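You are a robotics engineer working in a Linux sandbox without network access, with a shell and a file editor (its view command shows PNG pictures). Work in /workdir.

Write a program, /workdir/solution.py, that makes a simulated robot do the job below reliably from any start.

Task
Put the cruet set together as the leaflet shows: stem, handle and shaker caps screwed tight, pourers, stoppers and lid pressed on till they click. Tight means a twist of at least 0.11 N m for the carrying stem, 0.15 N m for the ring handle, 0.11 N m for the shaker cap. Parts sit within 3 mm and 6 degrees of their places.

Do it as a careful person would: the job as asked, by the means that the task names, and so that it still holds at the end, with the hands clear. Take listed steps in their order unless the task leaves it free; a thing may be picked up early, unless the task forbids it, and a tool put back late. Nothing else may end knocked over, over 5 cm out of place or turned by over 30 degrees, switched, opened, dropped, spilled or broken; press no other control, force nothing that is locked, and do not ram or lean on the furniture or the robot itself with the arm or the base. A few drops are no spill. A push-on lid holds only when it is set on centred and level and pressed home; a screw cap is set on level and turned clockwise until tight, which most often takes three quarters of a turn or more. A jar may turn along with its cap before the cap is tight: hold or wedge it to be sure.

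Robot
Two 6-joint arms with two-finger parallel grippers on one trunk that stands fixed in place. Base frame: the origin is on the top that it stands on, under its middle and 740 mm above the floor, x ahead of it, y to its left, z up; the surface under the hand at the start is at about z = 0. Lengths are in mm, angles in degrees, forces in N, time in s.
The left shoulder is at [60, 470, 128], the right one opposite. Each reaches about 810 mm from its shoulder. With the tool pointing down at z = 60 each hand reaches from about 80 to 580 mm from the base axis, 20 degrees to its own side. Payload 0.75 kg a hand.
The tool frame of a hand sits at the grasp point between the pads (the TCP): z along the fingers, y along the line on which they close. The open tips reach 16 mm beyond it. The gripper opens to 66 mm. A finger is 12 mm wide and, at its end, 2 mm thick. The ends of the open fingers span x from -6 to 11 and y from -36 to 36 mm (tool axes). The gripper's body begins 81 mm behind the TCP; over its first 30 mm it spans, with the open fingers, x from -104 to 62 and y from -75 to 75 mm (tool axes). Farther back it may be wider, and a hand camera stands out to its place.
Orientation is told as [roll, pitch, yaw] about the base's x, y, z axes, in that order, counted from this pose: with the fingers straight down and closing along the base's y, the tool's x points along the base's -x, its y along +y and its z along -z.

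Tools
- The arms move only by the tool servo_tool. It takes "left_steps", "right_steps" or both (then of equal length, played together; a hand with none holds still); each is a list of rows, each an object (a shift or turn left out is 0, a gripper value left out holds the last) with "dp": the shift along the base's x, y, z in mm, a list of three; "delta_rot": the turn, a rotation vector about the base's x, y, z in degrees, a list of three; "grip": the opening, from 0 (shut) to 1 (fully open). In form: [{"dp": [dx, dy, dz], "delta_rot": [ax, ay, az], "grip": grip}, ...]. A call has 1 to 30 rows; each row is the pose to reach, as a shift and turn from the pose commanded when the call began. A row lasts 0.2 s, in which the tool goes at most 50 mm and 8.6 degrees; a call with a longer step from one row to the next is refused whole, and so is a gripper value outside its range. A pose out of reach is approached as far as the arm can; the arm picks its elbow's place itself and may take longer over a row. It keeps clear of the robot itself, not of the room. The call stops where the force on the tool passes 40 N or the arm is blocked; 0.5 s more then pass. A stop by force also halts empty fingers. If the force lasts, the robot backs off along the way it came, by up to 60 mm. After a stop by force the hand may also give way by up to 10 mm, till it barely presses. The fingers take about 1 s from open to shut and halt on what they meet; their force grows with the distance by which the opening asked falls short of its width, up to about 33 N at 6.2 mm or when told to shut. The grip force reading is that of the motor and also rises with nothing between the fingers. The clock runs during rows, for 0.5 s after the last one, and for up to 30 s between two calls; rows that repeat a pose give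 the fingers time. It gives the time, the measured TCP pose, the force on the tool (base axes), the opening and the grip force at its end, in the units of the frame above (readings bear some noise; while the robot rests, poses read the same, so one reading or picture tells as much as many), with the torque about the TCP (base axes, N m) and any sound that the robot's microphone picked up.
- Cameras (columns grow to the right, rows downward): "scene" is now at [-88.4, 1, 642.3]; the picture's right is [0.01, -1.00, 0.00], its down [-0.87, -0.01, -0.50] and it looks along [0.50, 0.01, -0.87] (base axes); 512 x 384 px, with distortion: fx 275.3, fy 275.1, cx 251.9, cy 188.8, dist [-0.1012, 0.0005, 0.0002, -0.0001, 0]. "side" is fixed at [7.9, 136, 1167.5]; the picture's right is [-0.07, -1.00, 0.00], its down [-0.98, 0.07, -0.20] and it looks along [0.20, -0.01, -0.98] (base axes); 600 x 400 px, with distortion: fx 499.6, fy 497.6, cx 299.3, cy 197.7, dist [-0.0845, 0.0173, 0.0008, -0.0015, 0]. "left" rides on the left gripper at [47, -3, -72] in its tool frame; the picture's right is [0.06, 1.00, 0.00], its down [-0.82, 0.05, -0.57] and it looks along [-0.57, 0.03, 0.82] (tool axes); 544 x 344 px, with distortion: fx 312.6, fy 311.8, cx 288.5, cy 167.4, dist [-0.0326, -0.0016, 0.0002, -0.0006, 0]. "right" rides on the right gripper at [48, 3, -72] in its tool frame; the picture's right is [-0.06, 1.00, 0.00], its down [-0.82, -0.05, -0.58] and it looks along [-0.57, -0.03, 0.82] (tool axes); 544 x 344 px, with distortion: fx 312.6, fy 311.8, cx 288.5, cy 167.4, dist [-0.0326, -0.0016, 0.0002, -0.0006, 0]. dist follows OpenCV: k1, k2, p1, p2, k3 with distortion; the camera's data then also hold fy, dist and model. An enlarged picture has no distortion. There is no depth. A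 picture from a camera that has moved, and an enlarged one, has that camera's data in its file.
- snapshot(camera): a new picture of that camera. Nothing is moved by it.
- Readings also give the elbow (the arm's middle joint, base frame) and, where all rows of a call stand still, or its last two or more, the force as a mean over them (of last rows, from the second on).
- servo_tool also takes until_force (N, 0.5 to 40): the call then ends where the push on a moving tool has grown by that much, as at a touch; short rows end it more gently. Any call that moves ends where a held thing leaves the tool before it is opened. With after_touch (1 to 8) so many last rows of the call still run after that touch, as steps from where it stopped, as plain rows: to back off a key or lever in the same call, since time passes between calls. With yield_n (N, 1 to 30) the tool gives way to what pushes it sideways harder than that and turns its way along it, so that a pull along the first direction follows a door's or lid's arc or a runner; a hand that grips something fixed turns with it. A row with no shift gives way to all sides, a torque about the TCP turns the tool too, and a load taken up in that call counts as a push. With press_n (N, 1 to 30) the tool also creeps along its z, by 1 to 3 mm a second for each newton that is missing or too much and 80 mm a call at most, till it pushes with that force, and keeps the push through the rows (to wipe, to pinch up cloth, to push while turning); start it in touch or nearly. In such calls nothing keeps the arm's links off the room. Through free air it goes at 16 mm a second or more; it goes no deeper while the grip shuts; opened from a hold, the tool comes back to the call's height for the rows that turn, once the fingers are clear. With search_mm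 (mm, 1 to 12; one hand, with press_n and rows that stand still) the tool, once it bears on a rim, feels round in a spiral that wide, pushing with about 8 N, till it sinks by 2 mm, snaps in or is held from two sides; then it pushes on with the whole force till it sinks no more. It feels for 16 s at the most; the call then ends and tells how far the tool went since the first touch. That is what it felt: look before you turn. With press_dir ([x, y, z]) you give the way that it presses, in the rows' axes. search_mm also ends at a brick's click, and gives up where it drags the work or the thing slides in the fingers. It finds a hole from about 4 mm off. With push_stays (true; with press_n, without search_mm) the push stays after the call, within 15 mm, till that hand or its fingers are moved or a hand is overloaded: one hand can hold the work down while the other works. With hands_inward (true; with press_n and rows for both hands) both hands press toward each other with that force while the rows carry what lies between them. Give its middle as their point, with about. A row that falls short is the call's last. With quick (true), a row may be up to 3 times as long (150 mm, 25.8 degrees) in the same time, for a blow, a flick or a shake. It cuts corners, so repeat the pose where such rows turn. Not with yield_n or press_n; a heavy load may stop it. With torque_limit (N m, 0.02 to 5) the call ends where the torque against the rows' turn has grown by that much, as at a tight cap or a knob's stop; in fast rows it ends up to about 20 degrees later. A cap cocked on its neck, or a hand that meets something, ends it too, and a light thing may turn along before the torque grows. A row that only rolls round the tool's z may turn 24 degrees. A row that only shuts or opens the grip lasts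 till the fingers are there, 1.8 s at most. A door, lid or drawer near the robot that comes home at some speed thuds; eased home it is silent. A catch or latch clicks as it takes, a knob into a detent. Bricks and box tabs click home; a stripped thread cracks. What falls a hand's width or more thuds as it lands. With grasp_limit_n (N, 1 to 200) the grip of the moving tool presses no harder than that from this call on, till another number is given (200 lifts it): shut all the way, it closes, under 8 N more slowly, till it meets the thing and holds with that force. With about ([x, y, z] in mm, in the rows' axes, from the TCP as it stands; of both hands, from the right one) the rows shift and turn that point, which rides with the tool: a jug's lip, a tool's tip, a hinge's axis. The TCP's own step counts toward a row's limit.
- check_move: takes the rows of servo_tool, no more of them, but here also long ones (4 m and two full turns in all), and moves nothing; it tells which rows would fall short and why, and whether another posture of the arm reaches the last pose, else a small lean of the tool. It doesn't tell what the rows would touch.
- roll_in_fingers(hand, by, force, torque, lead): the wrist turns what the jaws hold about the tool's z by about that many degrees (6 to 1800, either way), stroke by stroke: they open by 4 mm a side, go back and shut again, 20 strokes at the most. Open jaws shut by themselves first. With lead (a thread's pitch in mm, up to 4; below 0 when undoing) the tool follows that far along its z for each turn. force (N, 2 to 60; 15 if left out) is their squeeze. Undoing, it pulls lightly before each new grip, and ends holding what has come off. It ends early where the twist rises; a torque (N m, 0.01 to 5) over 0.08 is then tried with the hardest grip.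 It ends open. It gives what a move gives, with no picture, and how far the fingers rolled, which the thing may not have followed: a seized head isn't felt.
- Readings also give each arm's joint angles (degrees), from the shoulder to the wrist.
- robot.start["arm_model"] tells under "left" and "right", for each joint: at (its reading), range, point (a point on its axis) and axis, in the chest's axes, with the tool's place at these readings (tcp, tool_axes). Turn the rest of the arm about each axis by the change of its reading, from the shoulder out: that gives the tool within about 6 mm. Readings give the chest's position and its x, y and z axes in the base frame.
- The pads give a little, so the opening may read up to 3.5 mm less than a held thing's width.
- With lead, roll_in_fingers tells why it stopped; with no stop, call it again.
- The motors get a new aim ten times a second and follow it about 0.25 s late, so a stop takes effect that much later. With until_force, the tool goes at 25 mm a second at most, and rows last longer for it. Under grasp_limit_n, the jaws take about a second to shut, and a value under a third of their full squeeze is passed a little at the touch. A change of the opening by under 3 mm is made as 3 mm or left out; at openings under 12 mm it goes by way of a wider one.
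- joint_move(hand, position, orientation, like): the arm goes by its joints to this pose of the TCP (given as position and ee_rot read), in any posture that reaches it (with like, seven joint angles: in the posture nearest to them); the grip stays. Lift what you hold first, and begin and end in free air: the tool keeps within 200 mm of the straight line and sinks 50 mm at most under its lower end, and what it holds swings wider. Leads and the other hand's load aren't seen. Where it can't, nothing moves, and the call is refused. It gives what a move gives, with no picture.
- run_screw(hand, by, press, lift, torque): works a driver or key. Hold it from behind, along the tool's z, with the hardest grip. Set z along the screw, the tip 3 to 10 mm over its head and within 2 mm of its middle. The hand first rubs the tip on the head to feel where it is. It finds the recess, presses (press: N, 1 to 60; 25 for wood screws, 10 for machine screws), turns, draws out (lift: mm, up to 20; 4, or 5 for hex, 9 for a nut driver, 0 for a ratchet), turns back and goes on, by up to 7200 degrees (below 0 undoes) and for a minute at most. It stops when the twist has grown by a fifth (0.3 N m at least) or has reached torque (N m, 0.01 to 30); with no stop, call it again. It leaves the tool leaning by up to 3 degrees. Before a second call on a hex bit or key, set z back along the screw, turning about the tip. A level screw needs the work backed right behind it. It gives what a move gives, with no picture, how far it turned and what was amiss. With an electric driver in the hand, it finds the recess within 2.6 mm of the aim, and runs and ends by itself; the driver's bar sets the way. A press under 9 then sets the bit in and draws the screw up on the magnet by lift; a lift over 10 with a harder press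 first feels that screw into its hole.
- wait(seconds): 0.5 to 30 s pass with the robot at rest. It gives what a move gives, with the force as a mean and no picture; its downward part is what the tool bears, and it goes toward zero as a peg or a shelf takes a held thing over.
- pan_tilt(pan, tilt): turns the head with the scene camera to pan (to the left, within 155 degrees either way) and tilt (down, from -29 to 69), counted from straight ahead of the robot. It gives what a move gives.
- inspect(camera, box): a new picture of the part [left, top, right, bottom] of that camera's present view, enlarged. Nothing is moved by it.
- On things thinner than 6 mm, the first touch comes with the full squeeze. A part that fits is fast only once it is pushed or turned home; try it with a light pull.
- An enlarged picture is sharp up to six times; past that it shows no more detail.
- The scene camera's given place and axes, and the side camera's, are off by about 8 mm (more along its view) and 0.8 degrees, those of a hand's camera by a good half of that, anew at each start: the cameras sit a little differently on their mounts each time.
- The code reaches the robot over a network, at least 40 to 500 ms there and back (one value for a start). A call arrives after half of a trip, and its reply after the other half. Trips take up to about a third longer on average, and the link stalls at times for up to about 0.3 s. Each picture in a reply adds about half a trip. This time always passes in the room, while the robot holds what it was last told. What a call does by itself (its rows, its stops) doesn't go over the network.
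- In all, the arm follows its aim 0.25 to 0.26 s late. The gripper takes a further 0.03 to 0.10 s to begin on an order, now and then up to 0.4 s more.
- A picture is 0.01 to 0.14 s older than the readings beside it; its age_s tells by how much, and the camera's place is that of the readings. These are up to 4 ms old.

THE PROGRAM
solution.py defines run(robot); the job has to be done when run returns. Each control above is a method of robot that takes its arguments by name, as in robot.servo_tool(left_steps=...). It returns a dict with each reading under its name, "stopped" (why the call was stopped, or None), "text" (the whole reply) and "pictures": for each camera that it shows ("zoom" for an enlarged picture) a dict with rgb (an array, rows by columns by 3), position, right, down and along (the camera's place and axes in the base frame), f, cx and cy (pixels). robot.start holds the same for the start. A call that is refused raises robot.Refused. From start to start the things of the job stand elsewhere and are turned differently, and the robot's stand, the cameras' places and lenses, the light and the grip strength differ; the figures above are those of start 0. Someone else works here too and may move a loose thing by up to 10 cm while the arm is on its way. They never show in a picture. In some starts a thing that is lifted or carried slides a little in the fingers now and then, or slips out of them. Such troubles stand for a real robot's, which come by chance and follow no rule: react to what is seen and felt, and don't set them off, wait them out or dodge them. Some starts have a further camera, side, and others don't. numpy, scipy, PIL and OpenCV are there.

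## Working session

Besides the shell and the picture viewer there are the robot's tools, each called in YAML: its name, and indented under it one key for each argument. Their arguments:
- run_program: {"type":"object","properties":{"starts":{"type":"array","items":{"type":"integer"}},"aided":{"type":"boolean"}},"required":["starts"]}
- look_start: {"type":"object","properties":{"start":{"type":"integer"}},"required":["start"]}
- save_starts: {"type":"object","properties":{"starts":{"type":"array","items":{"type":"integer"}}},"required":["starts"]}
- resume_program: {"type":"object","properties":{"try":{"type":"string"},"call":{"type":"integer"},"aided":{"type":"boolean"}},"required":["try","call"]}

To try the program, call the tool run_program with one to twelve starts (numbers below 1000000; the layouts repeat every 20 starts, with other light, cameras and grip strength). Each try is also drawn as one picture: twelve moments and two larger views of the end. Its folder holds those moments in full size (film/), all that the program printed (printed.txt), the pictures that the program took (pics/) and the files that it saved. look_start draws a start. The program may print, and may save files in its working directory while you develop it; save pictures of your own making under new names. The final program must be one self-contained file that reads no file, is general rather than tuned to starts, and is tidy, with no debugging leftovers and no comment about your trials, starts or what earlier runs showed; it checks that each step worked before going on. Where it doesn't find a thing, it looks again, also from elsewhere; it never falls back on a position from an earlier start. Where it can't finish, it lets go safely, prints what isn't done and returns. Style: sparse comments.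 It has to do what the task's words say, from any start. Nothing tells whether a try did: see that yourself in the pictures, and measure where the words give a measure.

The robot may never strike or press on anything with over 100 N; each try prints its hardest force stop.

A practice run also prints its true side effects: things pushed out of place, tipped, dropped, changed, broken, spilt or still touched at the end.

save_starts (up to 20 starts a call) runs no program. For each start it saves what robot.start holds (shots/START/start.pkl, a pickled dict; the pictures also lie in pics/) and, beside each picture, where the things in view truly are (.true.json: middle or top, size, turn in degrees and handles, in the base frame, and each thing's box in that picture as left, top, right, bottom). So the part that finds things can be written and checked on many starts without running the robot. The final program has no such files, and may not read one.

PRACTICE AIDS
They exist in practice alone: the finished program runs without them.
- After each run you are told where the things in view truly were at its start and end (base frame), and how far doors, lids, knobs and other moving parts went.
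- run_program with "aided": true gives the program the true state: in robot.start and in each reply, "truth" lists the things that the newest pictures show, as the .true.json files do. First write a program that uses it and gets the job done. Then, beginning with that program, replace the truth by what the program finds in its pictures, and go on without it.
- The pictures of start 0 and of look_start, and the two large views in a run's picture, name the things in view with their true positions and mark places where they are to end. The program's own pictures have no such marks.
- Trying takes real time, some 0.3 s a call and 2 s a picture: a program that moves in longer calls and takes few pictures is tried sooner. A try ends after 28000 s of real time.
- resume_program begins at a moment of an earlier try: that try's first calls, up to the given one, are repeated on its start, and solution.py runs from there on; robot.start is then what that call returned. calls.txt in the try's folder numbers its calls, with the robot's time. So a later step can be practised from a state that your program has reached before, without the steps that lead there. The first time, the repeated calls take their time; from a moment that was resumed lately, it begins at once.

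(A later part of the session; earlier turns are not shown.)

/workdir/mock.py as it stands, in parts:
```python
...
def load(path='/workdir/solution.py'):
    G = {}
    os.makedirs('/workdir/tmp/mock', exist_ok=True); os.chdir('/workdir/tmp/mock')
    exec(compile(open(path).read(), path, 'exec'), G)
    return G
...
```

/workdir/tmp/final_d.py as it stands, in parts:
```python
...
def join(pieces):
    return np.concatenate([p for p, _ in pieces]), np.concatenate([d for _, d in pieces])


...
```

```bash
cd /workdir && cat src/devhook.py && cat exp/res.py
```

```text
# ---------------------------------------------------------------- development only
import pickle, os, time, sys, traceback
np.set_printoptions(precision=1, suppress=True, linewidth=250)
_trace = open('trace.txt', 'w')
def log(*a):
    print(*a, file=_trace, flush=True)
SHARES, PLAN, SPY = [], [], [None]
def _things(tr):
    tr = tr['things'] if isinstance(tr, dict) else tr
    if tr and isinstance(tr[0], list): tr = tr[0]
    return [t for t in tr or [] if 'size' in t]
class Spy:
    def __init__(s, robot):
        s.r = robot; s.n = 0; s.start = robot.start; s.Refused = robot.Refused; s.truth = {}; s.t = 0
        s.learn(robot.start.get('truth'))
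        if not s.start.get('pictures') or 'scene' not in s.start['pictures']:
            s.start = dict(s.start, pictures={k: dict(v, rgb=np.zeros(v['rgb'].shape[:2] + (3,), np.uint8)) for k, v in pickle.load(open(RESUME[0] + '/lenses.pkl', 'rb')).items()})
        pickle.dump({k: dict(v, rgb=np.zeros(v['rgb'].shape[:2] + (0,), np.uint8)) for k, v in s.start['pictures'].items()}, open('lenses.pkl', 'wb'))
    def learn(s, tr):
        new = {}
        for t in _things(tr): new.setdefault(t['name'], []).append(dict(t, n=s.n))
        for k, v in new.items():
            old = [t for t in s.truth.get(k, []) if k == 'shaker cap' and len(v) < 2 and t['n'] > s.n - 7 and t['centre'] != v[0]['centre']]
            s.truth[k] = v + old[:1]
    def __getattr__(s, name):
        f = getattr(s.r, name)
        def call(**kw):
            s.n += 1
            r = f(**kw)
            s.learn(r.get('truth')); s.t = r.get('t', s.t)
            if name not in ('inspect', 'snapshot'):
                h = kw.get('hand') or ('left' if 'left_steps' in kw else 'right')
                rows = kw.get(h + '_steps', [{}])
                o = {k: v for k, v in kw.items() if 'steps' not in k and k not in ('like', 'position', 'orientation', 'hand', 'grasp_limit_n')}
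                last = {k: np.round(v, 1).tolist() for k, v in rows[-1].items()}
                if h + '_position' in r:
                    log(f"#{s.n} t={r['t']} {name} {h} n={len(rows)} {list(last.values())} {o or ''} -> p={r[h+'_position']} r={r[h+'_ee_rot']} F={r[h+'_contact_force']} M={r[h+'_torque']} w={r[h+'_width']} g={r[h+'_grip_force']}", 'STOP' if r['stopped'] else '')
                extra = [l for l in r['text'].split('\n') if l and not l.startswith(('left_', 'right_', 't:', 'chest', 'head pan', 'truth')) and 'joints allow' not in l]
                if extra: log('     TEXT', ' | '.join(extra)[:400])
            return r
        return call
_refine = refine
_count = [0]
os.makedirs('fits', exist_ok=True)
def _kinds(shapes): return [k for k, g in globals().items() if isinstance(g, Kind) and g.shapes is shapes]
def _jpg(rgb, q=95): return cv2.imencode('.jpg', rgb, [cv2.IMWRITE_JPEG_QUALITY, q, cv2.IMWRITE_JPEG_SAMPLING_FACTOR, cv2.IMWRITE_JPEG_SAMPLING_FACTOR_444])[1]
def refine(views, shapes, guess, prior, others=(), search=0.0, start=None):
    f = _refine(views, shapes, guess, prior, others, search, start)
    if not search and start is not None:
        _count[0] += 1
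        v = views[0]
        pickle.dump(dict(jpg=_jpg(v.rgb), f=v.f, centre=v.centre, camera=v.camera, covered=cv2.imencode('.png', v.covered)[1], kind=_kinds(shapes), guess=guess, prior=prior, pose=f.pose, share=f.share,
                         others=[(_kinds(o)[0], T) for o, T in others]), open(f'fits/{_count[0]:03d}.pkl', 'wb'))
        log(f'   fit {_count[0]} {_kinds(shapes)[0]} call {SPY[0].n} share {f.share:.2f} n {f.count} moved', pose_gap(f.pose, guess), 'at', f.pose[:3, 3])
    return f
_survey = Bench.survey
def survey(self, view):
    t0 = time.process_time()
    try: _survey(self, view)
    finally:
        pickle.dump(dict(jpg=_jpg(view.rgb, 90), f=view.f, centre=view.centre, camera=view.camera, covered=cv2.imencode('.png', view.covered)[1], truth=SPY[0].truth,
                         things=[(t.name, _kinds(t.kind.shapes)[0], t.pose) for t in self.things()]), open(f'fits/s{SPY[0].n:04d}.pkl', 'wb'))
        bad = [(t.name, TRUE(t)) for t in self.things() if t.kind is not TRAY and ERROR(t) > 5]
        log('SURVEY call', SPY[0].n, 't', SPY[0].t, f'cpu {time.process_time() - t0:.1f}', 'unknown', [n for n, p in self.parts.items() if p.pose is None], 'off', bad)
Bench.survey = survey
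def STUDIED(job, part, views):
    pickle.dump(dict(views=[dict(jpg=_jpg(v.rgb), f=v.f, centre=v.centre, camera=v.camera, covered=cv2.imencode('.png', v.covered)[1]) for v in views if v], truth=SPY[0].truth, name=part.name,
                     things=[(t.name, _kinds(t.kind.shapes)[0], t.pose) for t in job.things()]), open(f'fits/t{SPY[0].n:04d}.pkl', 'wb'))
    return f'call {SPY[0].n} views {[int(bool(v)) for v in views]}'
ALIAS = {'stem': 'carrying stem', 'pot': 'toothpick pot', 'lid': 'toothpick lid', 'ring': 'ring handle', 'block': 'cruet block', 'salt cap': 'shaker cap', 'pepper cap': 'shaker cap'}
def _true(thing, T):
    T = thing.pose if T is None else T
    c = SPY[0].truth.get(ALIAS.get(thing.name, thing.name))
    if not c or T is None: return None, None
    mid = apply(T, (23 if thing.kind is BLOCK else thing.kind.height / 2) * Z)
    t = min(c, key=lambda t: np.linalg.norm(mid - t['centre']))
    return t, mid - t['centre']
def ERROR(thing):
    t, e = _true(thing, None)
    return np.linalg.norm(e) if t else 0
def TRUE(thing, T=None):
    t, e = _true(thing, T)
    return f"<{thing.name} {t['centre'][0]:.0f},{t['centre'][1]:.0f} z{t['foot_top_z'][0]:.0f}-{t['foot_top_z'][1]:.0f} y{t['yaw']:.0f} t{t['tilt']} err {e}{' old' * (t['n'] < SPY[0].n - 7)}>" if t else ''
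def checkpoint(job, tag):
    name = lambda t: t and t.name
    S = dict(arms=[(a.offsets, a.mount, a.nominal, a.in_hand, name(a.load), a.aim, a.trim, a.drive, a.adrift) for a in job.arms], flat=[t.pose for t in (job.block, *job.trays, *job.cups)], head=job.head_error,
             parts={n: (p.pose, name(p.base), p.place, p.turned, p.snapped, p.done, p.held_before) for n, p in job.parts.items()}, n=SPY[0].n)
    pickle.dump(S, open(f'cp_{tag}.pkl', 'wb')); log('CHECKPOINT', tag, 'call', SPY[0].n, 't', SPY[0].t)
def restore(robot, path):
    job = Job(robot); S = pickle.load(open(path, 'rb')); get = lambda n: n and job.parts.get(n, job.block)
    robot.n = S['n']; job.head_error = S['head']
    for t, T in zip((job.block, *job.trays, *job.cups), S['flat']): t.pose = T
    for n, s in S['parts'].items(): p = job.parts[n]; p.pose, p.base, p.place, p.turned, p.snapped, p.done, p.held_before = s[0], get(s[1]), *(s + s[-1:])[2:7]
    for a, s in zip(job.arms, S['arms']): a.offsets, a.mount, a.nominal, a.in_hand = s[:4]; a.load = get(s[4]); a.aim, a.trim, a.drive, a.adrift = s[5:]
    return job
RESUME = []
_run = run
def run(robot):
    robot = SPY[0] = Spy(robot)
    try:
        if RESUME:
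            job = restore(robot, f'{RESUME[0]}/cp_{RESUME[1]}.pkl')
            for n in RESUME[2:]: job.persist(job.mount, job.parts[n])
            if not RESUME[2:]: job.assemble()
            job.persist(job.withdraw, False)
        else: _run(robot)
    except Exception:
        log(traceback.format_exc()); raise
    log('END t', robot.t, 'cpu', time.process_time())

_case = [c for c in (('1022', 'pepper_shaker', 681), ('1027', 'ring', 896), ('1033', 'ring', 1117)) if c[0] in os.getcwd().split('/')[-1]][0]
RESUME = [f'/workdir/runs/032_start{_case[0]}', _case[1], _case[1].replace('_', ' ')]
_restore = restore
def restore(robot, path):
    job = _restore(robot, path)
    D = pickle.load(open(f'{RESUME[0]}/fits/t{_case[2]:04d}.pkl', 'rb'))
    part = job.parts[D['name']]
    part.pose, part.held_before = [T for n, k, T in D['things'] if n == part.name][0], True
    for arm in job.arms: arm.adrift = True
    return job
```

```bash
cd /workdir && cat > tmp/ringq.py <<'EOF'
import re, glob, pickle, numpy as np
w=lambda a,p=360:(a+p/2)%p-p/2
for d in sorted(glob.glob('/workdir/runs/027_start*')+glob.glob('/workdir/runs/032_start*')+glob.glob('/workdir/runs/039_start*')):
    L=open(d+'/trace.txt').read().split('\n')
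    k=[i for i,l in enumerate(L) if l.startswith('SCREW ring')]
    if not k: continue
    L=L[k[-1]:]; ev=[]; y0=None; turned=0
    for l in L:
        if l.startswith('   look'):
            m=re.search(r'<ring.*?y(-?\d+) t.*<block.*?y(-?\d+) t',l)
            if not m: continue
            rel=int(m[1])-int(m[2]); y0=rel if y0 is None else y0
            true=turned+w(-(rel-y0)-turned)
            if turned>1340: ev.append(f'[{true:.0f}|{w(rel,180):+.0f}]')
        elif l.startswith('   stroke'):
            s=l.split(); turned=int(s[2])
            if turned>1400: ev.append(f'{float(s[4])*100:.0f}')
        if l.startswith('TIGHT'): base=l.split()[2]; break
    S=sorted(glob.glob(d+'/fits/s*.pkl'))[-2:]
    ys=[]
    for f in S:
        try:
            t=pickle.load(open(f,'rb'))['truth']; ys.append(round(w(t['carrying stem'][0]['yaw']-t['cruet block'][0]['yaw'])))
        except Exception as e: ys.append(None)
    print(d[-4:], 'set', w(y0,180), 'stem', ys, 'base', base, ' '.join(ev))
EOF
python3 - < tmp/ringq.py
```

```text
t241 set -4.0 stem [-75, -75] base 14 18 19 17 24 22 17 20 [1423|+13] 23 35 38 [1432|+4]
t243 set -3.0 stem [-31, -31] base 14 [1390|+47] 17 16 15 25 23 17 16 26 31 42 [1432|+5]
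t245 set -4.0 stem [-38, -38] base 11 9 16 16 22 17 11 16 24 32 33 36 [1436|+0]
t247 set -4.0 stem [-114, -114] base 13 17 18 19 20 18 13 20 27 30 [1427|+9] 30 40 [1434|+2]
t250 set -4.0 stem [-71, -76] base 12 10 9 17 [1415|+21] 22 18 17 21 23 29 32 38 [1437|-1]
t252 set -4.0 stem [-87, -87] base 11 14 18 13 24 18 12 18 [1421|+15] 27 27 35 41 [1436|+0]
t253 set -5.0 stem [-119, -119] base 14 15 18 15 16 16 21 [1431|+4] 25 16 16 21 27 32 40 [1447|-12]
t254 set -4.0 stem [-128, -132] base 13 12 10 14 20 19 14 17 23 25 32 36 37 [1440|-4]
t255 set -5.0 stem [45, 45] base 11 8 12 17 21 17 11 14 23 [1422|+13] 28 35 38 [1436|-1]
t256 set -4.0 stem [-164, -164] base 11 13 12 14 21 14 13 14 23 28 33 35 47 [1441|-5]
t257 set -4.0 stem [-106, -106] base 13 [1383|+53] 10 10 12 10 13 16 23 28 [1443|-7] 24 19 18 36 39 [1450|-14]
t259 set -4.0 stem [-74, -74] base 11 10 8 14 24 21 [1424|+12] 16 19 27 32 35 [1434|+2]
1022 set -3.0 stem [-64, -64] base 12 [1378|+59] 9 13 16 22 17 12 8 24 28 35 37 [1437|+0]
1024 set -3.0 stem [-62, -62] base 10 [1363|+74] 11 6 16 23 29 37 52 [1440|-3]
1025 set -3.0 stem [-164, -164] base 11 9 12 19 22 14 10 20 25 32 33 35 [1438|-1]
1028 set -4.0 stem [0, 0] base 16 22 22 23 23 18 14 23 28 37 41 [1432|+4]
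1031 set -4.0 stem [-46, -46] base 12 12 14 [1408|+28] 13 20 12 10 12 24 27 35 37 [1437|-1]
1034 set -5.0 stem [-139, -139] base 13 14 11 15 25 17 15 2 21 26 35 41 [1435|+0]
1035 set -7.0 stem [29, 29] base 11 11 12 19 25 16 16 13 [1422|+11] 29 30 37 [1433|+0]
1038 set -5.0 stem [-131, -131] base 14 16 15 13 19 25 17 18 28 34 32 [1430|+5] 42 [1434|+1]
1041 set -13.0 stem [-62, -62] base 15 13 18 18 27 19 [1422|+5] 19 21 28 35 39 [1432|-5]
1043 set -5.0 stem [-32, -32] base 14 [1382|+53] 15 17 17 23 19 16 18 29 30 37 44 [1434|+1]
1045 set -1.0 stem [-166, -166] base 12 13 13 19 15 11 19 19 14 13 23 26 30 32 38 [1453|-14]
1046 set -4.0 stem [53, 53] base 12 11 14 19 22 19 16 [1423|+13] 9 18 29 36 40 [1437|-1]
1049 set -4.0 stem [86, 86] base 12 17 9 11 9 11 22 22 18 7 19 29 37 41 [1451|-15]
1050 set -64.0 stem [-74, -74] base 11 [1358|+18] 9 14 8 11 15 20 14 14 24 27 34 36 [1436|-60]
1052 set -3.0 stem [-67, -67] base 13 13 14 11 18 17 13 2 [1420|+17] 24 31 35 35 36 [1441|-4]
1055 set -4.0 stem [32, 32] base 13 15 13 11 18 17 13 12 21 [1422|+14] 31 32 35 55 [1441|-5]
1057 set -3.0 stem [-88, -88] base 14 [1382|+55] 14 18 18 22 28 34 38 64 [1440|-3]
1059 set -4.0 stem [-71, -71] base 12 9 12 17 8 9 [1427|+9] 21 23 15 21 25 28 34 43 [1450|-14]
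```

```bash
cd /workdir && cat > tmp/ringr.py <<'EOF'
import re, glob, pickle, numpy as np
w=lambda a,p=360:(a+p/2)%p-p/2
for d in sorted(glob.glob('/workdir/runs/027_start*')+glob.glob('/workdir/runs/032_start*')+glob.glob('/workdir/runs/039_start*')):
    L=open(d+'/trace.txt').read().split('\n')
    k=[i for i,l in enumerate(L) if l.startswith('SCREW ring')]
    if not k: continue
    pre=[l for l in L[:k[-1]] if l.startswith('   seated ring')][-1]
    L=L[k[-1]:]; ev=[]; n=0
    for l in L:
        if l.startswith('   look'):
            m=re.search(r'<ring.*? z(\d+)-(\d+) y(-?\d+) t(\S+) ',l)
            if m: ev.append(f'[z{m[1]} y{m[3]} t{m[4]}]')
        elif l.startswith('   stroke'):
            s=l.split(); n+=1
            if n>3: break
            ev.append(s[1]+re.search(r'\[.*\]',l)[0].replace(' ',' '))
    print(d[-4:], '*' if d[-3:] in ('253','257','045','049','059') else ' ', L[0][11:40], ' '.join(ev))
EOF
python3 - < tmp/ringr.py; sed -n 341,354p src/job.py; grep -n "def descend" -A 45 src/job.py | head -120
```

```text
t241   4.2 right 0 [[209.0, -91.0]]  [z159 y87 t0] [z159 y87 t0] 100[ 0.3 -0.7  0.2] 79[-0.4 -1.   0.4] [z159 y-91 t0] 100[-0.2 -0.4 -0.8]
t243   3.9 left 0 [[78.0, -222.0]] [ [z159 y-92 t0] [z159 y-92 t0] 100[ 0.6  1.3 -1.7] 29[ 0.5  1.1 -1.7] [z159 y141 t0] 100[ 0.2  1.  -1.5]
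t245   4.3 left 0 [[85.0, -215.0]] [ [z159 y-175 t0] [z159 y-175 t0] 100[-0.2 -1.2 -0.1] 100[-1.2  0.3  0.1] 19[-0.8  0.4 -0.1] [z159 y-34 t0]
t247   4.1 right 0 [[209.0, -91.0]]  [z159 y104 t0] [z159 y104 t0] 100[-2.4  0.9 -0.4] 95[-0.6  2.  -0.4] [z159 y-90 t0] 100[-1.2  0.1 -0.1]
t250   3.8 right 0 [[221.0, -79.0]]  [z159 y80 t0] [z159 y80 t0] 100[ 1.  -0.4  0.3] 58[-0.  -1.6  0.6] [z159 y-78 t0] 100[ 0.4 -0.4  0.2]
t252   4.5 right 0 [[212.0, -88.0]]  [z159 y-90 t0] [z159 y-90 t0] 100[ 0.5 -0.9  1.5] 79[-0.4 -1.5  1.2] [z159 y92 t0] 100[ 0.5 -0.3 -0.3]
t253 * 4.3 left 0 [[93.0, -207.0]] [ [z159 y-33 t0] [z159 y-33 t0] 100[ 1.2  1.1 -1.6] 75[ 1.8 -0.6 -1.5] [z159 y153 t0] 100[ 1.4  0.4 -0.4]
t254   4.2 right 0 [[212.0, -88.0]]  [z159 y151 t0] [z159 y151 t0] 100[0.6 0.4 0.3] 100[ 0.5 -0.1  0.3] 39[0.4 0.  0.3] [z159 y-87 t0]
t255   4.4 left 0 [[90.0, -210.0]] [ [z159 y157 t0] [z159 y157 t0] 100[-0.3 -0.4 -0.9] 87[-0.2 -0.2 -0.9] [z159 y-29 t0] 100[-0.7 -0.6 -1.2]
t256   4.0 right 0 [[213.0, -87.0]]  [z159 y-16 t0] [z159 y-16 t0] 100[-0.5  0.3  0.5] 100[-0.3  0.5  0.4] 50[-0.1  0.5  0.4] [z159 y94 t0]
t257 * 9.6 right -8 [[134.0, -26.0], [z159 y100 t0] [z159 y100 t0] 100[ 1.  -1.   0.4] 27[ 1.  -1.4  0.3] [z159 y-26 t0] 60[ 1.7 -0.3  0.6] [z159 y-86 t0]
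t259   3.8 right 0 [[208.0, -92.0]]  [z159 y76 t0] [z159 y76 t0] 100[ 0.7 -0.7 -0.3] 68[-0.  -0.9 -0.2] [z159 y-91 t0] 100[ 0.4 -0.8 -0.9]
1022   4.2 right 0 [[202.0, -98.0]]  [z159 y-157 t0] [z159 y-157 t0] 100[-0.2 -0.5 -1.3] 20[-0.6 -0.6 -1.3] [z159 y83 t0] 100[-0.3 -0.2 -0.6]
1024   18.0 right -15 [[126.0, -14.0 [z159 y-90 t0] [z159 y-90 t0] 100[ 1.5 -1.  -0.2] [z159 y170 t0] 84[ 1.4 -0.9 -0.2] [z159 y86 t0] 100[ 0.6 -1.   0.1] [z158 y-14 t0]
1025   5.9 left 0 [[84.0, -216.0]] [ [z159 y6 t0] [z159 y6 t0] 100[0.4 0.6 0.2] 100[0.8 0.  0.4] 21[ 0.8 -0.1  0.3] [z159 y145 t0]
1028   5.7 right 0 [[214.0, -86.0]]  [z159 y170 t0] [z159 y170 t0] 100[-1.  -1.1 -0.7] 100[-1.1  0.1 -1. ] 56[-0.6  0.4 -0.9] [z159 y-85 t0]
1031   3.7 right 0 [[212.0, -88.0]]  [z159 y-118 t0] [z159 y-118 t0] 100[-0.9  0.5  1.1] 50[-0.6  0.7  1.2] [z159 y92 t0] 100[ 1.1 -0.4 -0. ]
1034   5.1 right 0 [[212.0, -88.0]]  [z159 y-29 t0] [z159 y-29 t0] 100[-0.1 -0.  -1.8] 100[-0.2 -1.  -1.9] 39[-0.4 -1.2 -1.6] [z159 y93 t0]
1035   4.4 left 0 [[90.0, -210.0]] [ [z159 y154 t0] [z159 y154 t0] 100[-0.2 -0.9  0.5] 83[-0.4 -0.4  0.5] [z159 y-29 t0] 100[-1.3 -1.3  0.1]
1038   4.2 left 0 [[89.0, -211.0]] [ [z159 y-15 t0] [z159 y-15 t0] 100[0.2 0.5 0.5] 97[0.6 0.1 0.3] [z159 y149 t0] 100[0.6 0.7 0.2]
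1041   4.1 right 0 [[209.0, -91.0]]  [z159 y76 t0] [z159 y76 t0] 100[ 0.8 -0.2  0.4] 66[ 0.4 -0.3  0.3] [z159 y-90 t0] 100[-1.6  1.9 -0.6]
1043   3.9 left 0 [[78.0, -222.0]] [ [z159 y-94 t0] [z159 y-94 t0] 100[-2.6  2.1 -1.6] 28[-1.9  2.8 -1.5] [z159 y139 t0] 100[-1.9 -0.2 -1.2]
1045 * 4.2 left 0 [[85.0, -215.0]] [ [z159 y8 t0] [z159 y8 t0] 100[ 0.1 -0.2 -0.1] 100[ 0.  -0.3 -0.4] 23[ 0.3 -0.2 -0.2] [z159 y146 t0]
1046   4.0 right 0 [[210.0, -90.0]]  [z159 y-97 t0] [z159 y-97 t0] 100[0.5 0.1 0.3] 72[0.4 0.3 0.5] [z159 y91 t0] 100[-1.2  0.5 -1.9]
1049 * 3.9 left 0 [[82.0, -218.0]] [ [z159 y-2 t0] [z159 y-2 t0] 100[0.7 0.3 1.4] 100[1.  0.3 1.5] 16[1.2 0.3 1.6] [z159 y141 t0]
1050   6.9 right 8 [[221.0, -79.0]]  [z159 y21 t0] [z159 y21 t0] 100[-0.4 -2.  -0.5] 100[-2.3 -0.6 -0.5] 81[-1.1  0.9 -0.4] [z158 y102 t0]
1052   4.4 right 0 [[212.0, -88.0]]  [z159 y-91 t0] [z159 y-91 t0] 100[-0.4  0.1 -0.4] 77[ 0.5  0.8 -0.4] [z159 y93 t0] 100[ 0.8 -0.2 -0.6]
1055   4.3 left 0 [[90.0, -210.0]] [ [z159 y156 t0] [z159 y156 t0] 100[ 0.  -0.2 -1.2] 86[-0.2  0.4 -1.2] [z159 y-30 t0] 100[0.9 0.4 0.1]
1057   11.8 right -8 [[133.0, -27.0] [z159 y-80 t0] [z159 y-80 t0] 100[-0.7 -0.2 -0.7] 27[-0.6 -0.  -0.7] [z159 y154 t0] 60[ 1.1 -0.1 -0.4] [z159 y94 t0]
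1059 * 3.8 right 0 [[209.0, -91.0]]  [z159 y76 t0] [z159 y76 t0] 100[ 0.  -0.1 -1.3] 67[ 0.4  0.3 -1.2] [z159 y-91 t0] 100[ 0.1 -0.4 -0.2]
    def approach(self, arm, T, way):
        """Brings a hand to the start of its way to a tool frame."""
        self.latest = T
        self.make_way(arm)
        self.travel(arm, shifted(T, way))

    def best_take(self, room, arm, kind, pose, lean, roll):
        options = []
        for spin, cost in grip_spins(kind, pose):
            grip = grasp(kind, spin, lean, roll)
            T, opening = pose @ grip, pinch(kind, inv(grip))[1] + 2 * PLAY
            options.append((cost + awkwardness(room, arm.hand, T, opening, way_out(kind, pose, T)) + self.whim(T), T))
        return cheapest(options)

407:    def descend(self, arm, part, take, opening):
408-        """Brings the open fingers from above a part to either side of it."""
409-        out = way_out(part.kind, part.pose, take)
410-        arm.open_to(opening)
411-        miss = arm.settle(take, PAD, (np.linalg.norm(out) - 12, 5), unit(out), within=1.3)
412-        if np.linalg.norm(miss) > 4:
413-            raise Setback(f'the fingers do not get down to the {part.name}')
414-
415-    def grip(self, arm, part, width):
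416-        arm.shut()
417-        if abs(arm.width - width + 1.5) > 3.5:
418-            raise Setback(f'the {part.name} is not between the fingers')
419-
420-    def let_go(self, arm, part, opening):
421-        """Opens the fingers and draws them clear."""
422-        here, arm.load = arm.pose, None
423-        arm.open_to(opening)
424-        arm.glide(here, shifted(here, way_out(part.kind, part.pose, here)), stride=10)
425-
426-    def inspect(self, arm, part):
427-        """Finds a loose part anew from close by; tells whether it was about where it was taken to be."""
428-        kind, before = part.kind, part.pose
429-        arm.open_to(min(kind.width + 30, 66))
430-        others = [shifted(T, self.spot(part)) for T in stances(kind, True, self.setbacks > 0) if kind in TIPPY]
431-        fit = self.examine(arm, part, others=others)
432-        if fit.share < SEEN:
433-            if fit.share < GONE or self.setbacks > 1:
434-                part.not_at.append(part.middle)
435-            part.lose()
436-            raise Setback(f'the {part.name} is not where it was seen')
437-        T = fit.pose
438-        if part.held_before and kind in ALIKE_AT_BOTH_ENDS:
439-            views, screen = [arm.view(padded(apply(T, kind.points), 8))], screens(part, T, self.things())
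440-            ends = [weigh(views, kind, U, screen)[0] for U in (T, flipped(kind, T))]
441-            log('   ends', ends)
442-            T = flipped(kind, T) if ends[1] > ends[0] + 4 else T
443-        part.pose = rested(kind, T)
444-        if part.pose[2, 2] > 0.97 and not kind.period:
445-            part.pose = standing(part.pose[:3, 3], bearing(before[:, 0]))
446-        log('   found', pose_gap(part.pose, before), TRUE(part))
447-        return np.abs(pose_gap(part.pose, before) / [12, 12, 12, 15, 15, 15]).max() < 1
448-
449-    def pick_up(self, arm, part, take):
450-        height, width = pinch(part.kind, inv(take) @ part.pose)
451-        part.misses += 1
452-        self.descend(arm, part, take, width + 2 * PLAY)
```

```bash
cd /workdir && cat > tmp/rings.py <<'EOF'
import re, glob, pickle, numpy as np
w=lambda a,p=360:(a+p/2)%p-p/2
for d in sorted(glob.glob('/workdir/runs/027_start*')+glob.glob('/workdir/runs/032_start*')+glob.glob('/workdir/runs/039_start*')):
    L=open(d+'/trace.txt').read().split('\n')
    k=[i for i,l in enumerate(L) if l.startswith('SCREW ring')]
    if not k: continue
    pre=[l for l in L[:k[-1]] if l.startswith('   seated ring')][-1]
    post=[l for l in L[k[-1]:]]
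    j=[i for i,l in enumerate(post) if l.startswith('   stroke')][0]
    c=[l for l in post[:j] if l.startswith('#')]
    F=lambda l: re.search(r'F=(\[.*?\])',l)[1]
    print(d[-4:], '*' if d[-3:] in ('253','257','045','049','059') else ' ', pre[15:], '| grip', F(c[-2]), re.search(r'w=(\S+)',c[-2])[1], 'stroke', F(c[-1]), re.search(r'n=(\d+)',c[-1])[1])
EOF
python3 - < tmp/rings.py
```

```text
t241   pecks 1 [0. 0.] [-0.4  0.1  3.5] [-0. -0.  1.] | grip [-1.6, -4.2, 0.2] 17.1 stroke [6.7, 11.0, 2.3] 14
t243   pecks 1 [0. 0.] [0.1 0.7 3.8] [-0. -0.  1.] | grip [-0.3, -2.6, 4.2] 17.1 stroke [1.4, -4.4, -1.2] 14
t245   pecks 1 [0. 0.] [ 0.1 -0.5  4. ] [-0. -0.  1.] | grip [-6.2, 13.6, -0.6] 17.2 stroke [2.5, -9.9, 2.5] 14
t247   pecks 1 [0. 0.] [-0.1  0.1  3.6] [-0. -0.  1.] | grip [6.5, 12.1, 1.4] 17.0 stroke [6.4, 13.3, 5.6] 14
t250   pecks 1 [0. 0.] [-0.   0.   2.9] [-0. -0.  1.] | grip [1.5, 1.1, 1.4] 17.3 stroke [4.3, 9.9, 4.0] 14
t252   pecks 4 [-1.  -1.4] [-0.4 -0.2  4.2] [-0. -0.  1.] | grip [-4.5, -10.4, 0.7] 17.2 stroke [4.5, 10.3, 2.1] 14
t253 * pecks 1 [0. 0.] [0.1 0.1 3.7] [-0.  0.  1.] | grip [1.5, -4.5, 0.3] 17.1 stroke [8.4, -11.5, 2.5] 14
t254   pecks 1 [0. 0.] [0.3 0.2 3.8] [-0. -0.  1.] | grip [-1.8, -4.0, -0.6] 17.2 stroke [-0.2, -2.2, 3.1] 14
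t255   pecks 6 [-1.3  0.2] [-1.6 -0.2  4.4] [-0.  0.  1.] | grip [2.8, -3.6, 5.2] 17.3 stroke [9.1, -14.1, 4.7] 14
t256   pecks 1 [0. 0.] [-0.4  0.1  3.8] [-0. -0.  1.] | grip [-0.8, -3.4, -0.1] 17.2 stroke [-2.8, -5.3, 0.0] 14
t257 * pecks 2 [ 0.2 -0.8] [ 1.  -0.5  4.4] [-0. -0.  1.] | grip [-0.6, -0.7, 0.0] 17.2 stroke [-9.1, -14.6, -0.2] 14
t259   pecks 2 [-0.  -0.7] [-0.2 -0.1  3.4] [-0. -0.  1.] | grip [-0.2, -1.1, 1.1] 17.1 stroke [7.3, 10.6, 4.3] 14
1022   pecks 2 [0.8 0.1] [ 0.4 -0.6  4.4] [-0. -0.  1.] | grip [4.3, 7.3, 7.8] 17.1 stroke [7.8, 9.0, 2.5] 14
1024   pecks 2 [-0.8 -0.4] [-0.4 -0.6  3.4] [-0.  0.  1.] | grip [-6.3, -8.0, 0.6] 17.1 stroke [-6.2, -16.9, -0.8] 14
1025   pecks 2 [-0.3 -0.9] [ 0.7 -0.7  3.8] [-0. -0.  1.] | grip [-5.0, 11.2, -0.5] 17.2 stroke [5.2, -8.9, 4.3] 14
1028   pecks 7 [-1.7 -2. ] [-1.3 -1.   3.9] [-0. -0.  1.] | grip [4.7, 7.0, 0.6] 17.2 stroke [-3.7, -7.3, 0.2] 14
1031   pecks 1 [0. 0.] [-0.5 -0.2  3.6] [-0. -0.  1.] | grip [-4.0, -8.6, 0.4] 17.3 stroke [4.4, 9.5, 3.9] 14
1034   pecks 3 [-0.8  1.6] [-0.2  1.1  4.7] [-0.  0.  1.] | grip [9.5, 15.5, 4.3] 16.9 stroke [4.7, 6.5, 7.3] 14
1035   pecks 5 [-1.4  1. ] [-1.3  1.5  4.3] [-0.  0.  1.] | grip [7.6, -12.4, 0.8] 17.0 stroke [10.6, -17.7, 5.4] 14
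1038   pecks 3 [0.6 0.5] [ 1.  -1.   4.1] [-0.  0.  1.] | grip [0.5, -3.4, 4.0] 17.3 stroke [6.6, -11.1, 3.4] 14
1041   pecks 1 [0. 0.] [0.2 0.3 3.6] [-0. -0.  1.] | grip [-2.8, -6.8, 0.2] 17.1 stroke [6.2, 9.5, 2.2] 14
1043   pecks 1 [0. 0.] [-0.4  0.3  3.6] [-0. -0.  1.] | grip [-0.7, -2.6, 6.0] 17.1 stroke [-0.2, -5.7, 1.6] 14
1045 * pecks 4 [-0.5 -0. ] [-0.5 -1.   5. ] [-0. -0.  1.] | grip [3.9, -11.1, -0.2] 17.3 stroke [6.1, -14.5, 7.0] 14
1046   pecks 1 [0. 0.] [0.4 0.1 3.1] [-0. -0.  1.] | grip [0.8, 1.2, 2.2] 17.2 stroke [5.8, 10.8, 2.8] 14
1049 * pecks 1 [0. 0.] [-0.3 -0.   4.2] [-0. -0.  1.] | grip [2.3, -5.3, 0.5] 17.2 stroke [4.8, -12.1, 5.7] 14
1050   pecks 8 [-0.3 -2.8] [-0.3 -2.1  3.6] [ 0. -0.  1.] | grip [0.2, 2.4, -0.4] 17.2 stroke [-5.2, -16.5, -0.3] 14
1052   pecks 1 [0. 0.] [0.3 0.9 4.9] [-0. -0.  1.] | grip [-3.0, -5.0, 0.3] 17.0 stroke [-0.9, -0.6, -5.2] 14
1055   pecks 1 [0. 0.] [ 0.2 -0.6  4.3] [-0.  0.  1.] | grip [2.0, -3.3, 6.2] 17.0 stroke [8.6, -15.5, 5.0] 14
1057   pecks 1 [0. 0.] [-0.5  0.6  3.7] [-0. -0.  1.] | grip [-11.2, -14.6, -0.3] 17.1 stroke [-7.2, -10.9, -0.3] 14
1059 * pecks 1 [0. 0.] [0.6 0.2 3.2] [-0. -0.  1.] | grip [2.0, 1.5, -0.3] 17.1 stroke [9.0, 12.5, 3.9] 14
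```

```bash
cd /workdir && cat src/arm.py
```

```text
# ---------------------------------------------------------------- cameras and arms

class Setback(Exception):
    """A step did not work out and has to be begun again."""


def enlarge(robot, name, camera, points):
    """A picture of the part of a camera's view that holds the given points."""
    lens = robot.start['pictures'][name]
    size = np.array(lens['rgb'].shape[1::-1], float)
    c = apply(inv(camera), points)
    xy = np.clip(c[:, :2] / np.maximum(c[:, 2:], 10), -1.1, 1.1)
    uv = xy * (1 + lens['dist'][0] * (xy ** 2).sum(1, keepdims=True)) * lens['f'] + [lens['cx'], lens['cy']]
    low, high = np.clip(uv.min(0), 0, size), np.clip(uv.max(0), 0, size)
    half = size / 2 * np.clip(max((high - low) / size), 0.35, 1)
    centre = np.clip((low + high) / 2, half, size - half)
    box = np.clip(np.round(np.r_[centre - half, centre + half]), 0, np.r_[size, size])
    return robot.inspect(camera=name, box=[int(b) for b in box])['pictures']['zoom']


def padded(points, margin):
    return np.concatenate([points + s * margin * axis for s in (-1, 1) for axis in (X, Y)])


def between(hand, a, b, stride, swing):
    """Tool frames along the line from one set of joint angles (left out) to another, in steps no longer than given."""
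    rough = [fk(hand, q) for q in np.linspace(a, b, 6)]
    gaps = np.array([pose_gap(T, U) for T, U in zip(rough, rough[1:])]).reshape(-1, 2, 3)
    n = int(5 * (np.linalg.norm(gaps, axis=2) / [stride, swing]).max()) + 1
    return [fk(hand, q) for q in np.linspace(a, b, n + 1)[1:]]


class Arm:
    """One arm. Its poses are true ones: the readings, corrected by the calibrated joint offsets.

    The joints sag under the arm's weight and lag in friction, and the commanded pose, aim, allows for both:
    drive tells from -1 to 1 which way each joint is being moved, and trim is the sag learnt on the spot.
    """

    GIVE = np.array([0.3, 0.18, 0.18, 0.5, 0.5, 0.5])  # degrees for each N m

    def __init__(self, robot, hand):
        self.robot, self.hand = robot, hand
        self.offsets, self.drive, self.trim = np.zeros((3, 6))
        self.load = self.in_hand = None
        self.heard = set()
        self.note({**robot.start, 'text': ''})
        self.aim, self.adrift = self.aim_for(self.pose), True
        self.nominal = self.mount = inv(self.read) @ camera_frame(robot.start['pictures'][hand])

    def note(self, reply):
        self.reply, self.read = reply, read_pose(reply, self.hand)
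        self.width, self.joints = reply[self.hand + '_width'], ik(self.hand, self.read)
        self.heard.update(sound for sound in ('snap', 'click', 'crack') if sound in reply['text'])
        if self.load:
            self.load.pose = self.pose @ self.in_hand

    @property
    def pose(self):
        return fk(self.hand, ik(self.hand, self.read) + self.offsets)

    def aim_for(self, T, force=0.0):
        """The next command on a path: it brings the tool to a frame, where it bears down with a force."""
        q, reach = ik(self.hand, T), np.linalg.norm(span(self.hand, T)[:2])
        levers = np.array([(fk(self.hand, q + 0.01 * e) - fk(self.hand, q))[2, 3] for e in np.eye(6)]) if force else 0
        q = q - self.offsets - self.GIVE * force * levers / np.radians(0.01) / 1000
        self.drive, self.joints = np.clip(self.drive + (q - self.joints) / 0.04, -1, 1), q
        sag, lag = [0, 0.0023 * reach, 0.57, 0, 0, 0], [0.23, 0.0012 * reach, 0.35, 0.11, 0.06, 0.25]
        return fk(self.hand, q - self.trim - sag + self.drive * lag)

    def anchor(self):
        """Sets the command anew in free air, since a stop leaves it unknown."""
        if self.adrift:
            aim = self.aim_for(self.pose)
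            rot = Rotation.from_matrix(aim[:3, :3] @ DOWN).as_euler('xyz', degrees=True)
            try:
                self.note(self.robot.joint_move(hand=self.hand, position=aim[:3, 3].tolist(), orientation=rot.tolist(),
                                                like=list(self.reply[self.hand + '_joint angles'])))
                self.aim, self.adrift = aim, False
            except self.robot.Refused:
                pass

    def send(self, rows, **options):
        self.note(self.robot.servo_tool(**{self.hand + '_steps': rows}, **options))
        short = 'out of reach' in self.reply['text']
        if self.reply['stopped'] or short:
            self.aim, self.adrift = self.read, True
        if self.load and self.width < self.load.kind.width - 7:
            lost, self.load = self.load, None
            lost.lose()
            raise Setback(f'the {lost.name} has slipped out of the fingers')
        if short:
            raise Setback(f'the {self.hand} arm has fallen short')
        return self.reply['stopped']

    def command(self, aims, **options):
        """Runs through commanded frames; tells why it stopped early, if it did."""
        path = [self.aim]
        for T in aims:
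            last, gap = path[-1], pose_gap(T, path[-1])
            n = int(max(np.linalg.norm(gap[:3]) / 45, np.linalg.norm(gap[3:]) / 8.2)) + 1
            path += [step_pose(last, gap * k / n) for k in range(1, n + 1)]
        for part in np.array_split(path[1:], 1 + (len(path) - 2) // 30):
            gaps = [pose_gap(T, self.aim).tolist() for T in part]
            self.aim = part[-1]
            if self.send([{'dp': g[:3], 'delta_rot': g[3:]} for g in gaps], **options):
                return self.reply['stopped']
        return None

    def play(self, poses, **options):
        return self.command([self.aim_for(T) for T in poses], **options)

    def follow(self, postures):
        """Moves through free air along a path of joint angles, starting and ending gently."""
        path, self.trim = [fk(self.hand, postures[0])], np.zeros(6)
        path += [T for a, b in zip(postures, postures[1:]) for T in between(self.hand, a, b, 38.0, 7.5)]
        first, last = (step_pose(T, pose_gap(U, T) / 2) for T, U in (path[:2], path[-2:]))
        if self.play([first, *path[1:-1], last, path[-1], path[-1]]):
            raise Setback(f'the {self.hand} arm was stopped on its way')

    def glide(self, a, b, stride=4.0):
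        """Moves straight from one tool frame to a nearby one."""
        gap = pose_gap(b, a)
        n = int(max(np.linalg.norm(gap[:3]) / stride, np.linalg.norm(gap[3:]) / 6)) + 1
        if self.play([step_pose(a, gap * min(k, n) / n) for k in range(1, n + 2)]):
            raise Setback(f'the {self.hand} hand was stopped')

    def settle(self, T, point, gaps=(), way=Z, within=0.7):
        """Brings a point of the tool to where it lies at T, by way of halts at gaps before it; returns the miss."""
        here = self.pose
        for k, gap in enumerate((*gaps, 0, 0, 0, 0)):
            goal = shifted(T, gap * way)
            self.glide(here, goal, stride=4 + gap / 4 + np.linalg.norm((goal - here)[:3, 3]) / 8)
            here, miss = goal, apply(self.pose, point) - apply(goal, point)
            log('   settle', k, gap, miss)
            near = np.linalg.norm(miss * [1, 1, 0.5]) < within * (1 + 0.25 * (k - len(gaps)))
            if not gap and (near or (k and miss @ way > 4)):
                break
            error = wrap(ik(self.hand, self.pose) - ik(self.hand, goal))
            self.trim = np.clip(self.trim + (0.5 if k else 0.85) * error, -1.2, 1.2)
        return miss

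    @property
    def twist(self):
        """The torque against a clockwise turn, with the wrist's own friction in it."""
        return -self.read[:3, 2] @ self.reply[self.hand + '_torque']

    @property
    def slide(self):
        """How far the pads are from the held part's proper grip, along its axis."""
        return abs(apply(inv(self.in_hand), PAD)[2] - pinch(self.load.kind, self.in_hand)[0])

    def open_to(self, width):
        if abs(width - self.width) > 2:
            self.send([{'grip': float(np.clip(width / 66.0, 0, 1))}], grasp_limit_n=200)

    def shut(self):
        self.send([{'grip': 0.0}] * 3, grasp_limit_n=200)

    def view_from(self, tool, picture, masked=True):
        """The view that a picture gives with the tool at a frame, but for what the fingers cover."""
        view, pts = View(picture, tool @ self.mount), finger_points(self.width, (TIP, -10, -50))
        for finger in (pts[pts[:, 1] >= 0], pts[pts[:, 1] <= 0]) if masked else ():
            uv = np.clip(view.project(apply(tool, finger)), -9000, 9000)
            cv2.fillConvexPoly(view.covered, cv2.convexHull(uv.astype(np.int32)), 1)
        view.covered = cv2.dilate(view.covered, np.ones((2 * int(view.f / 150) + 1,) * 2, np.uint8))
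        return view

    def view(self, points, masked=True):
        picture = enlarge(self.robot, self.hand, self.pose @ self.mount, points)
        self.read = camera_frame(picture) @ inv(self.nominal)
        return self.view_from(self.pose, picture, masked)

    @property
    def outer_points(self):
        """Points on the fingers and on what they hold, in the tool's frame."""
        fingers = finger_points(self.width)
        return np.r_[fingers, apply(self.in_hand, self.load.kind.points)] if self.load else fingers

    def find_mount(self):
        """Finds where the camera really sits from the fingers in its picture."""
        for width in (40, 30, 52):
            self.open_to(width)
            tool = self.pose
            view = self.view(apply(tool, padded(finger_points(self.width, (TIP, -15)), 6)), masked=False)
            view.camera = self.nominal
            starts = [frame(d * self.nominal[:3, 2]) for d in range(-24, 25, 4)]
            fit = best_of(*(refine([view], [Fingers(self.width)], np.eye(4), belief(8, 0.5), search=14, start=T)
                            for T in starts))
            if fit.share > 0.8:
                self.mount = inv(fit.pose) @ self.nominal
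                return
        raise Setback(f'the {self.hand} camera does not show its fingers')
```

```bash
cd /workdir
cat build.py; cat exp/slide.py; cat tmp/ed.py; sed -n 277,318p src/job.py
```

```text
import sys,re
mods=['kin','fit','model','arm','plan','see','job']
code=''.join(open(f'/workdir/src/{m}.py').read() for m in mods)
if len(sys.argv)==1:
    code=''.join(l for l in code.splitlines(True) if not re.match(r'\s*log\(',l) and not l.rstrip().endswith('# dev'))
for extra in sys.argv[1:]: code+=open(extra).read()
compile(code,'solution.py','exec')
open('/workdir/solution.py','w').write(code)
print(len(code.split('\n')),'lines')

_start = int(os.getcwd().split('start')[-1])
_rng = np.random.default_rng(_start)
SLIDES = {n: _rng.uniform(*r) for n, r in {'stem': (10, 29), 'oil cruet': (12, 28), 'vinegar cruet': (9, 19), 'salt shaker': (4, 10), 'pot': (6, 14)}.items()} if _start >= 1000 else {}
log('SLIDES', SLIDES)
_pick_up = Job.pick_up
def pick_up(self, arm, part, take):
    if part.name not in SLIDES or stance(part.pose):
        return _pick_up(self, arm, part, take)
    def glide(a, b, stride=4.0):
        if stride == 5 and arm.load:
            d, load, arm.load = SLIDES.pop(part.name), arm.load, None
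            z = arm.pose[2, 3]
            arm.open_to(arm.width + 9); Arm.glide(arm, a, shifted(a, d * Z)); arm.shut(); arm.load = load
            log('SLID', part.name, round(d, 1), round(arm.pose[2, 3] - z, 1), 'width', arm.width)
            a = shifted(a, d * Z)
        Arm.glide(arm, a, b, stride)
    arm.glide = glide
    try: _pick_up(self, arm, part, take)
    finally: del arm.glide
Job.pick_up = pick_up
if SLIDES:
    def assemble(self):
        for name in list(SLIDES):
            checkpoint(self, name.replace(' ', '_'))
            if not self.persist(self.mount, self.parts[name]):
                log('FAILED', name)
                self.persist(self.withdraw, False)
    Job.assemble = assemble
def sub(path, old, new, count=1):
    s=open(path).read(); assert s.count(old)>=1, (path, old[:60]); open(path,'w').write(s.replace(old,new,count))
def between(path, start, end, new):
    s=open(path).read(); a=s.index(start); b=s.index(end,a); open(path,'w').write(s[:a]+new+s[b:])
J,A,M,P,S,F,K=[f'/workdir/src/{n}.py' for n in 'job arm model plan see fit kin'.split()]
        tool = arm.pose
        T, hold = tool @ arm.in_hand, apply(tool, PAD)
        pad = hold - T[:3, 3]
        slid, both = (belief([3, 0.4, 3], [swing / 5, swing, 1.5], tool[:3, :3], pad) for swing in (0.4, 4))
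        swung = both + belief([0.3, 0.3, 99], 99, pivot=pad)

        def attempt(prior, search, handicap, sunk=0):
            fit = best_fit(view, part.kind, [(shifted(T, -sunk * Z), prior)], (), search)
            return Fit(fit.pose, fit.share - handicap, fit.count)

        fit = best_of(Fit(T, SEEN, 0), attempt(swung if knocked else slid, 0, 0),
                      attempt(slid, 7, 0.03), attempt(both, 7, 0.05))
        moved = np.linalg.norm(apply(fit.pose @ inv(T), hold) - hold) > 5
        if moved or fit.share < SURE:
            above = (part.kind.points @ T[2, :3]).max() - pad[2]
            fit = best_of(fit, *(attempt(both, 7, 0.02 if moved else 0.1, sunk) for sunk in np.arange(10, above, 10)))
        arm.in_hand, part.pose = inv(tool) @ fit.pose, fit.pose
        log('   load', part.name, round(fit.share, 2), 'slide', round(arm.slide, 1))

    def sight(self, arm, thing, point, search=7.0):
        """Where a point of the set truly is, as a frame; the whole set is then taken to be shifted alike."""
        fit = self.examine(arm, thing, search, about=apply(thing.pose, point))
        found = standing(apply(fit.pose, point), bearing(fit.pose[:, 0]))
        if fit.share < SEEN or (thing is self.block and abs(found[2, 3] - point[2]) > 5):
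            raise Setback(f'the {thing.name} is not where it was seen')
        T = shifted(self.block.pose, (found[:3, 3] - apply(thing.pose, point)) * [1, 1, 0])
        self.move_block(spun(T, bearing((inv(T) @ found)[:, 0]), found[:3, 3]) if thing is self.block else T)
        return found


# ---------------------------------------------------------------- the job

def likeliest(stops, spread):
    """How far from where it is seen a mouth most likely is, given where and how low its rim has been met."""
    offsets = np.mgrid[-5:5.1:0.25, -5:5.1:0.25, :1].reshape(3, -1).T
    apart = np.linalg.norm((offsets[:, None] - stops)[..., :2], axis=2)
    heights = stops[:, 2] - 0.4 * np.minimum(apart, 3)
    heights -= heights.sum(1, keepdims=True) / max(len(stops), 1)
    odds = (1 - 0.9 * np.exp(-apart ** 2 / 1.6)) / (1 + 2 * heights ** 2)
    return offsets[np.argmax(odds.prod(1) / (1 + (offsets ** 2).sum(1) / spread) ** 2.5)]
```

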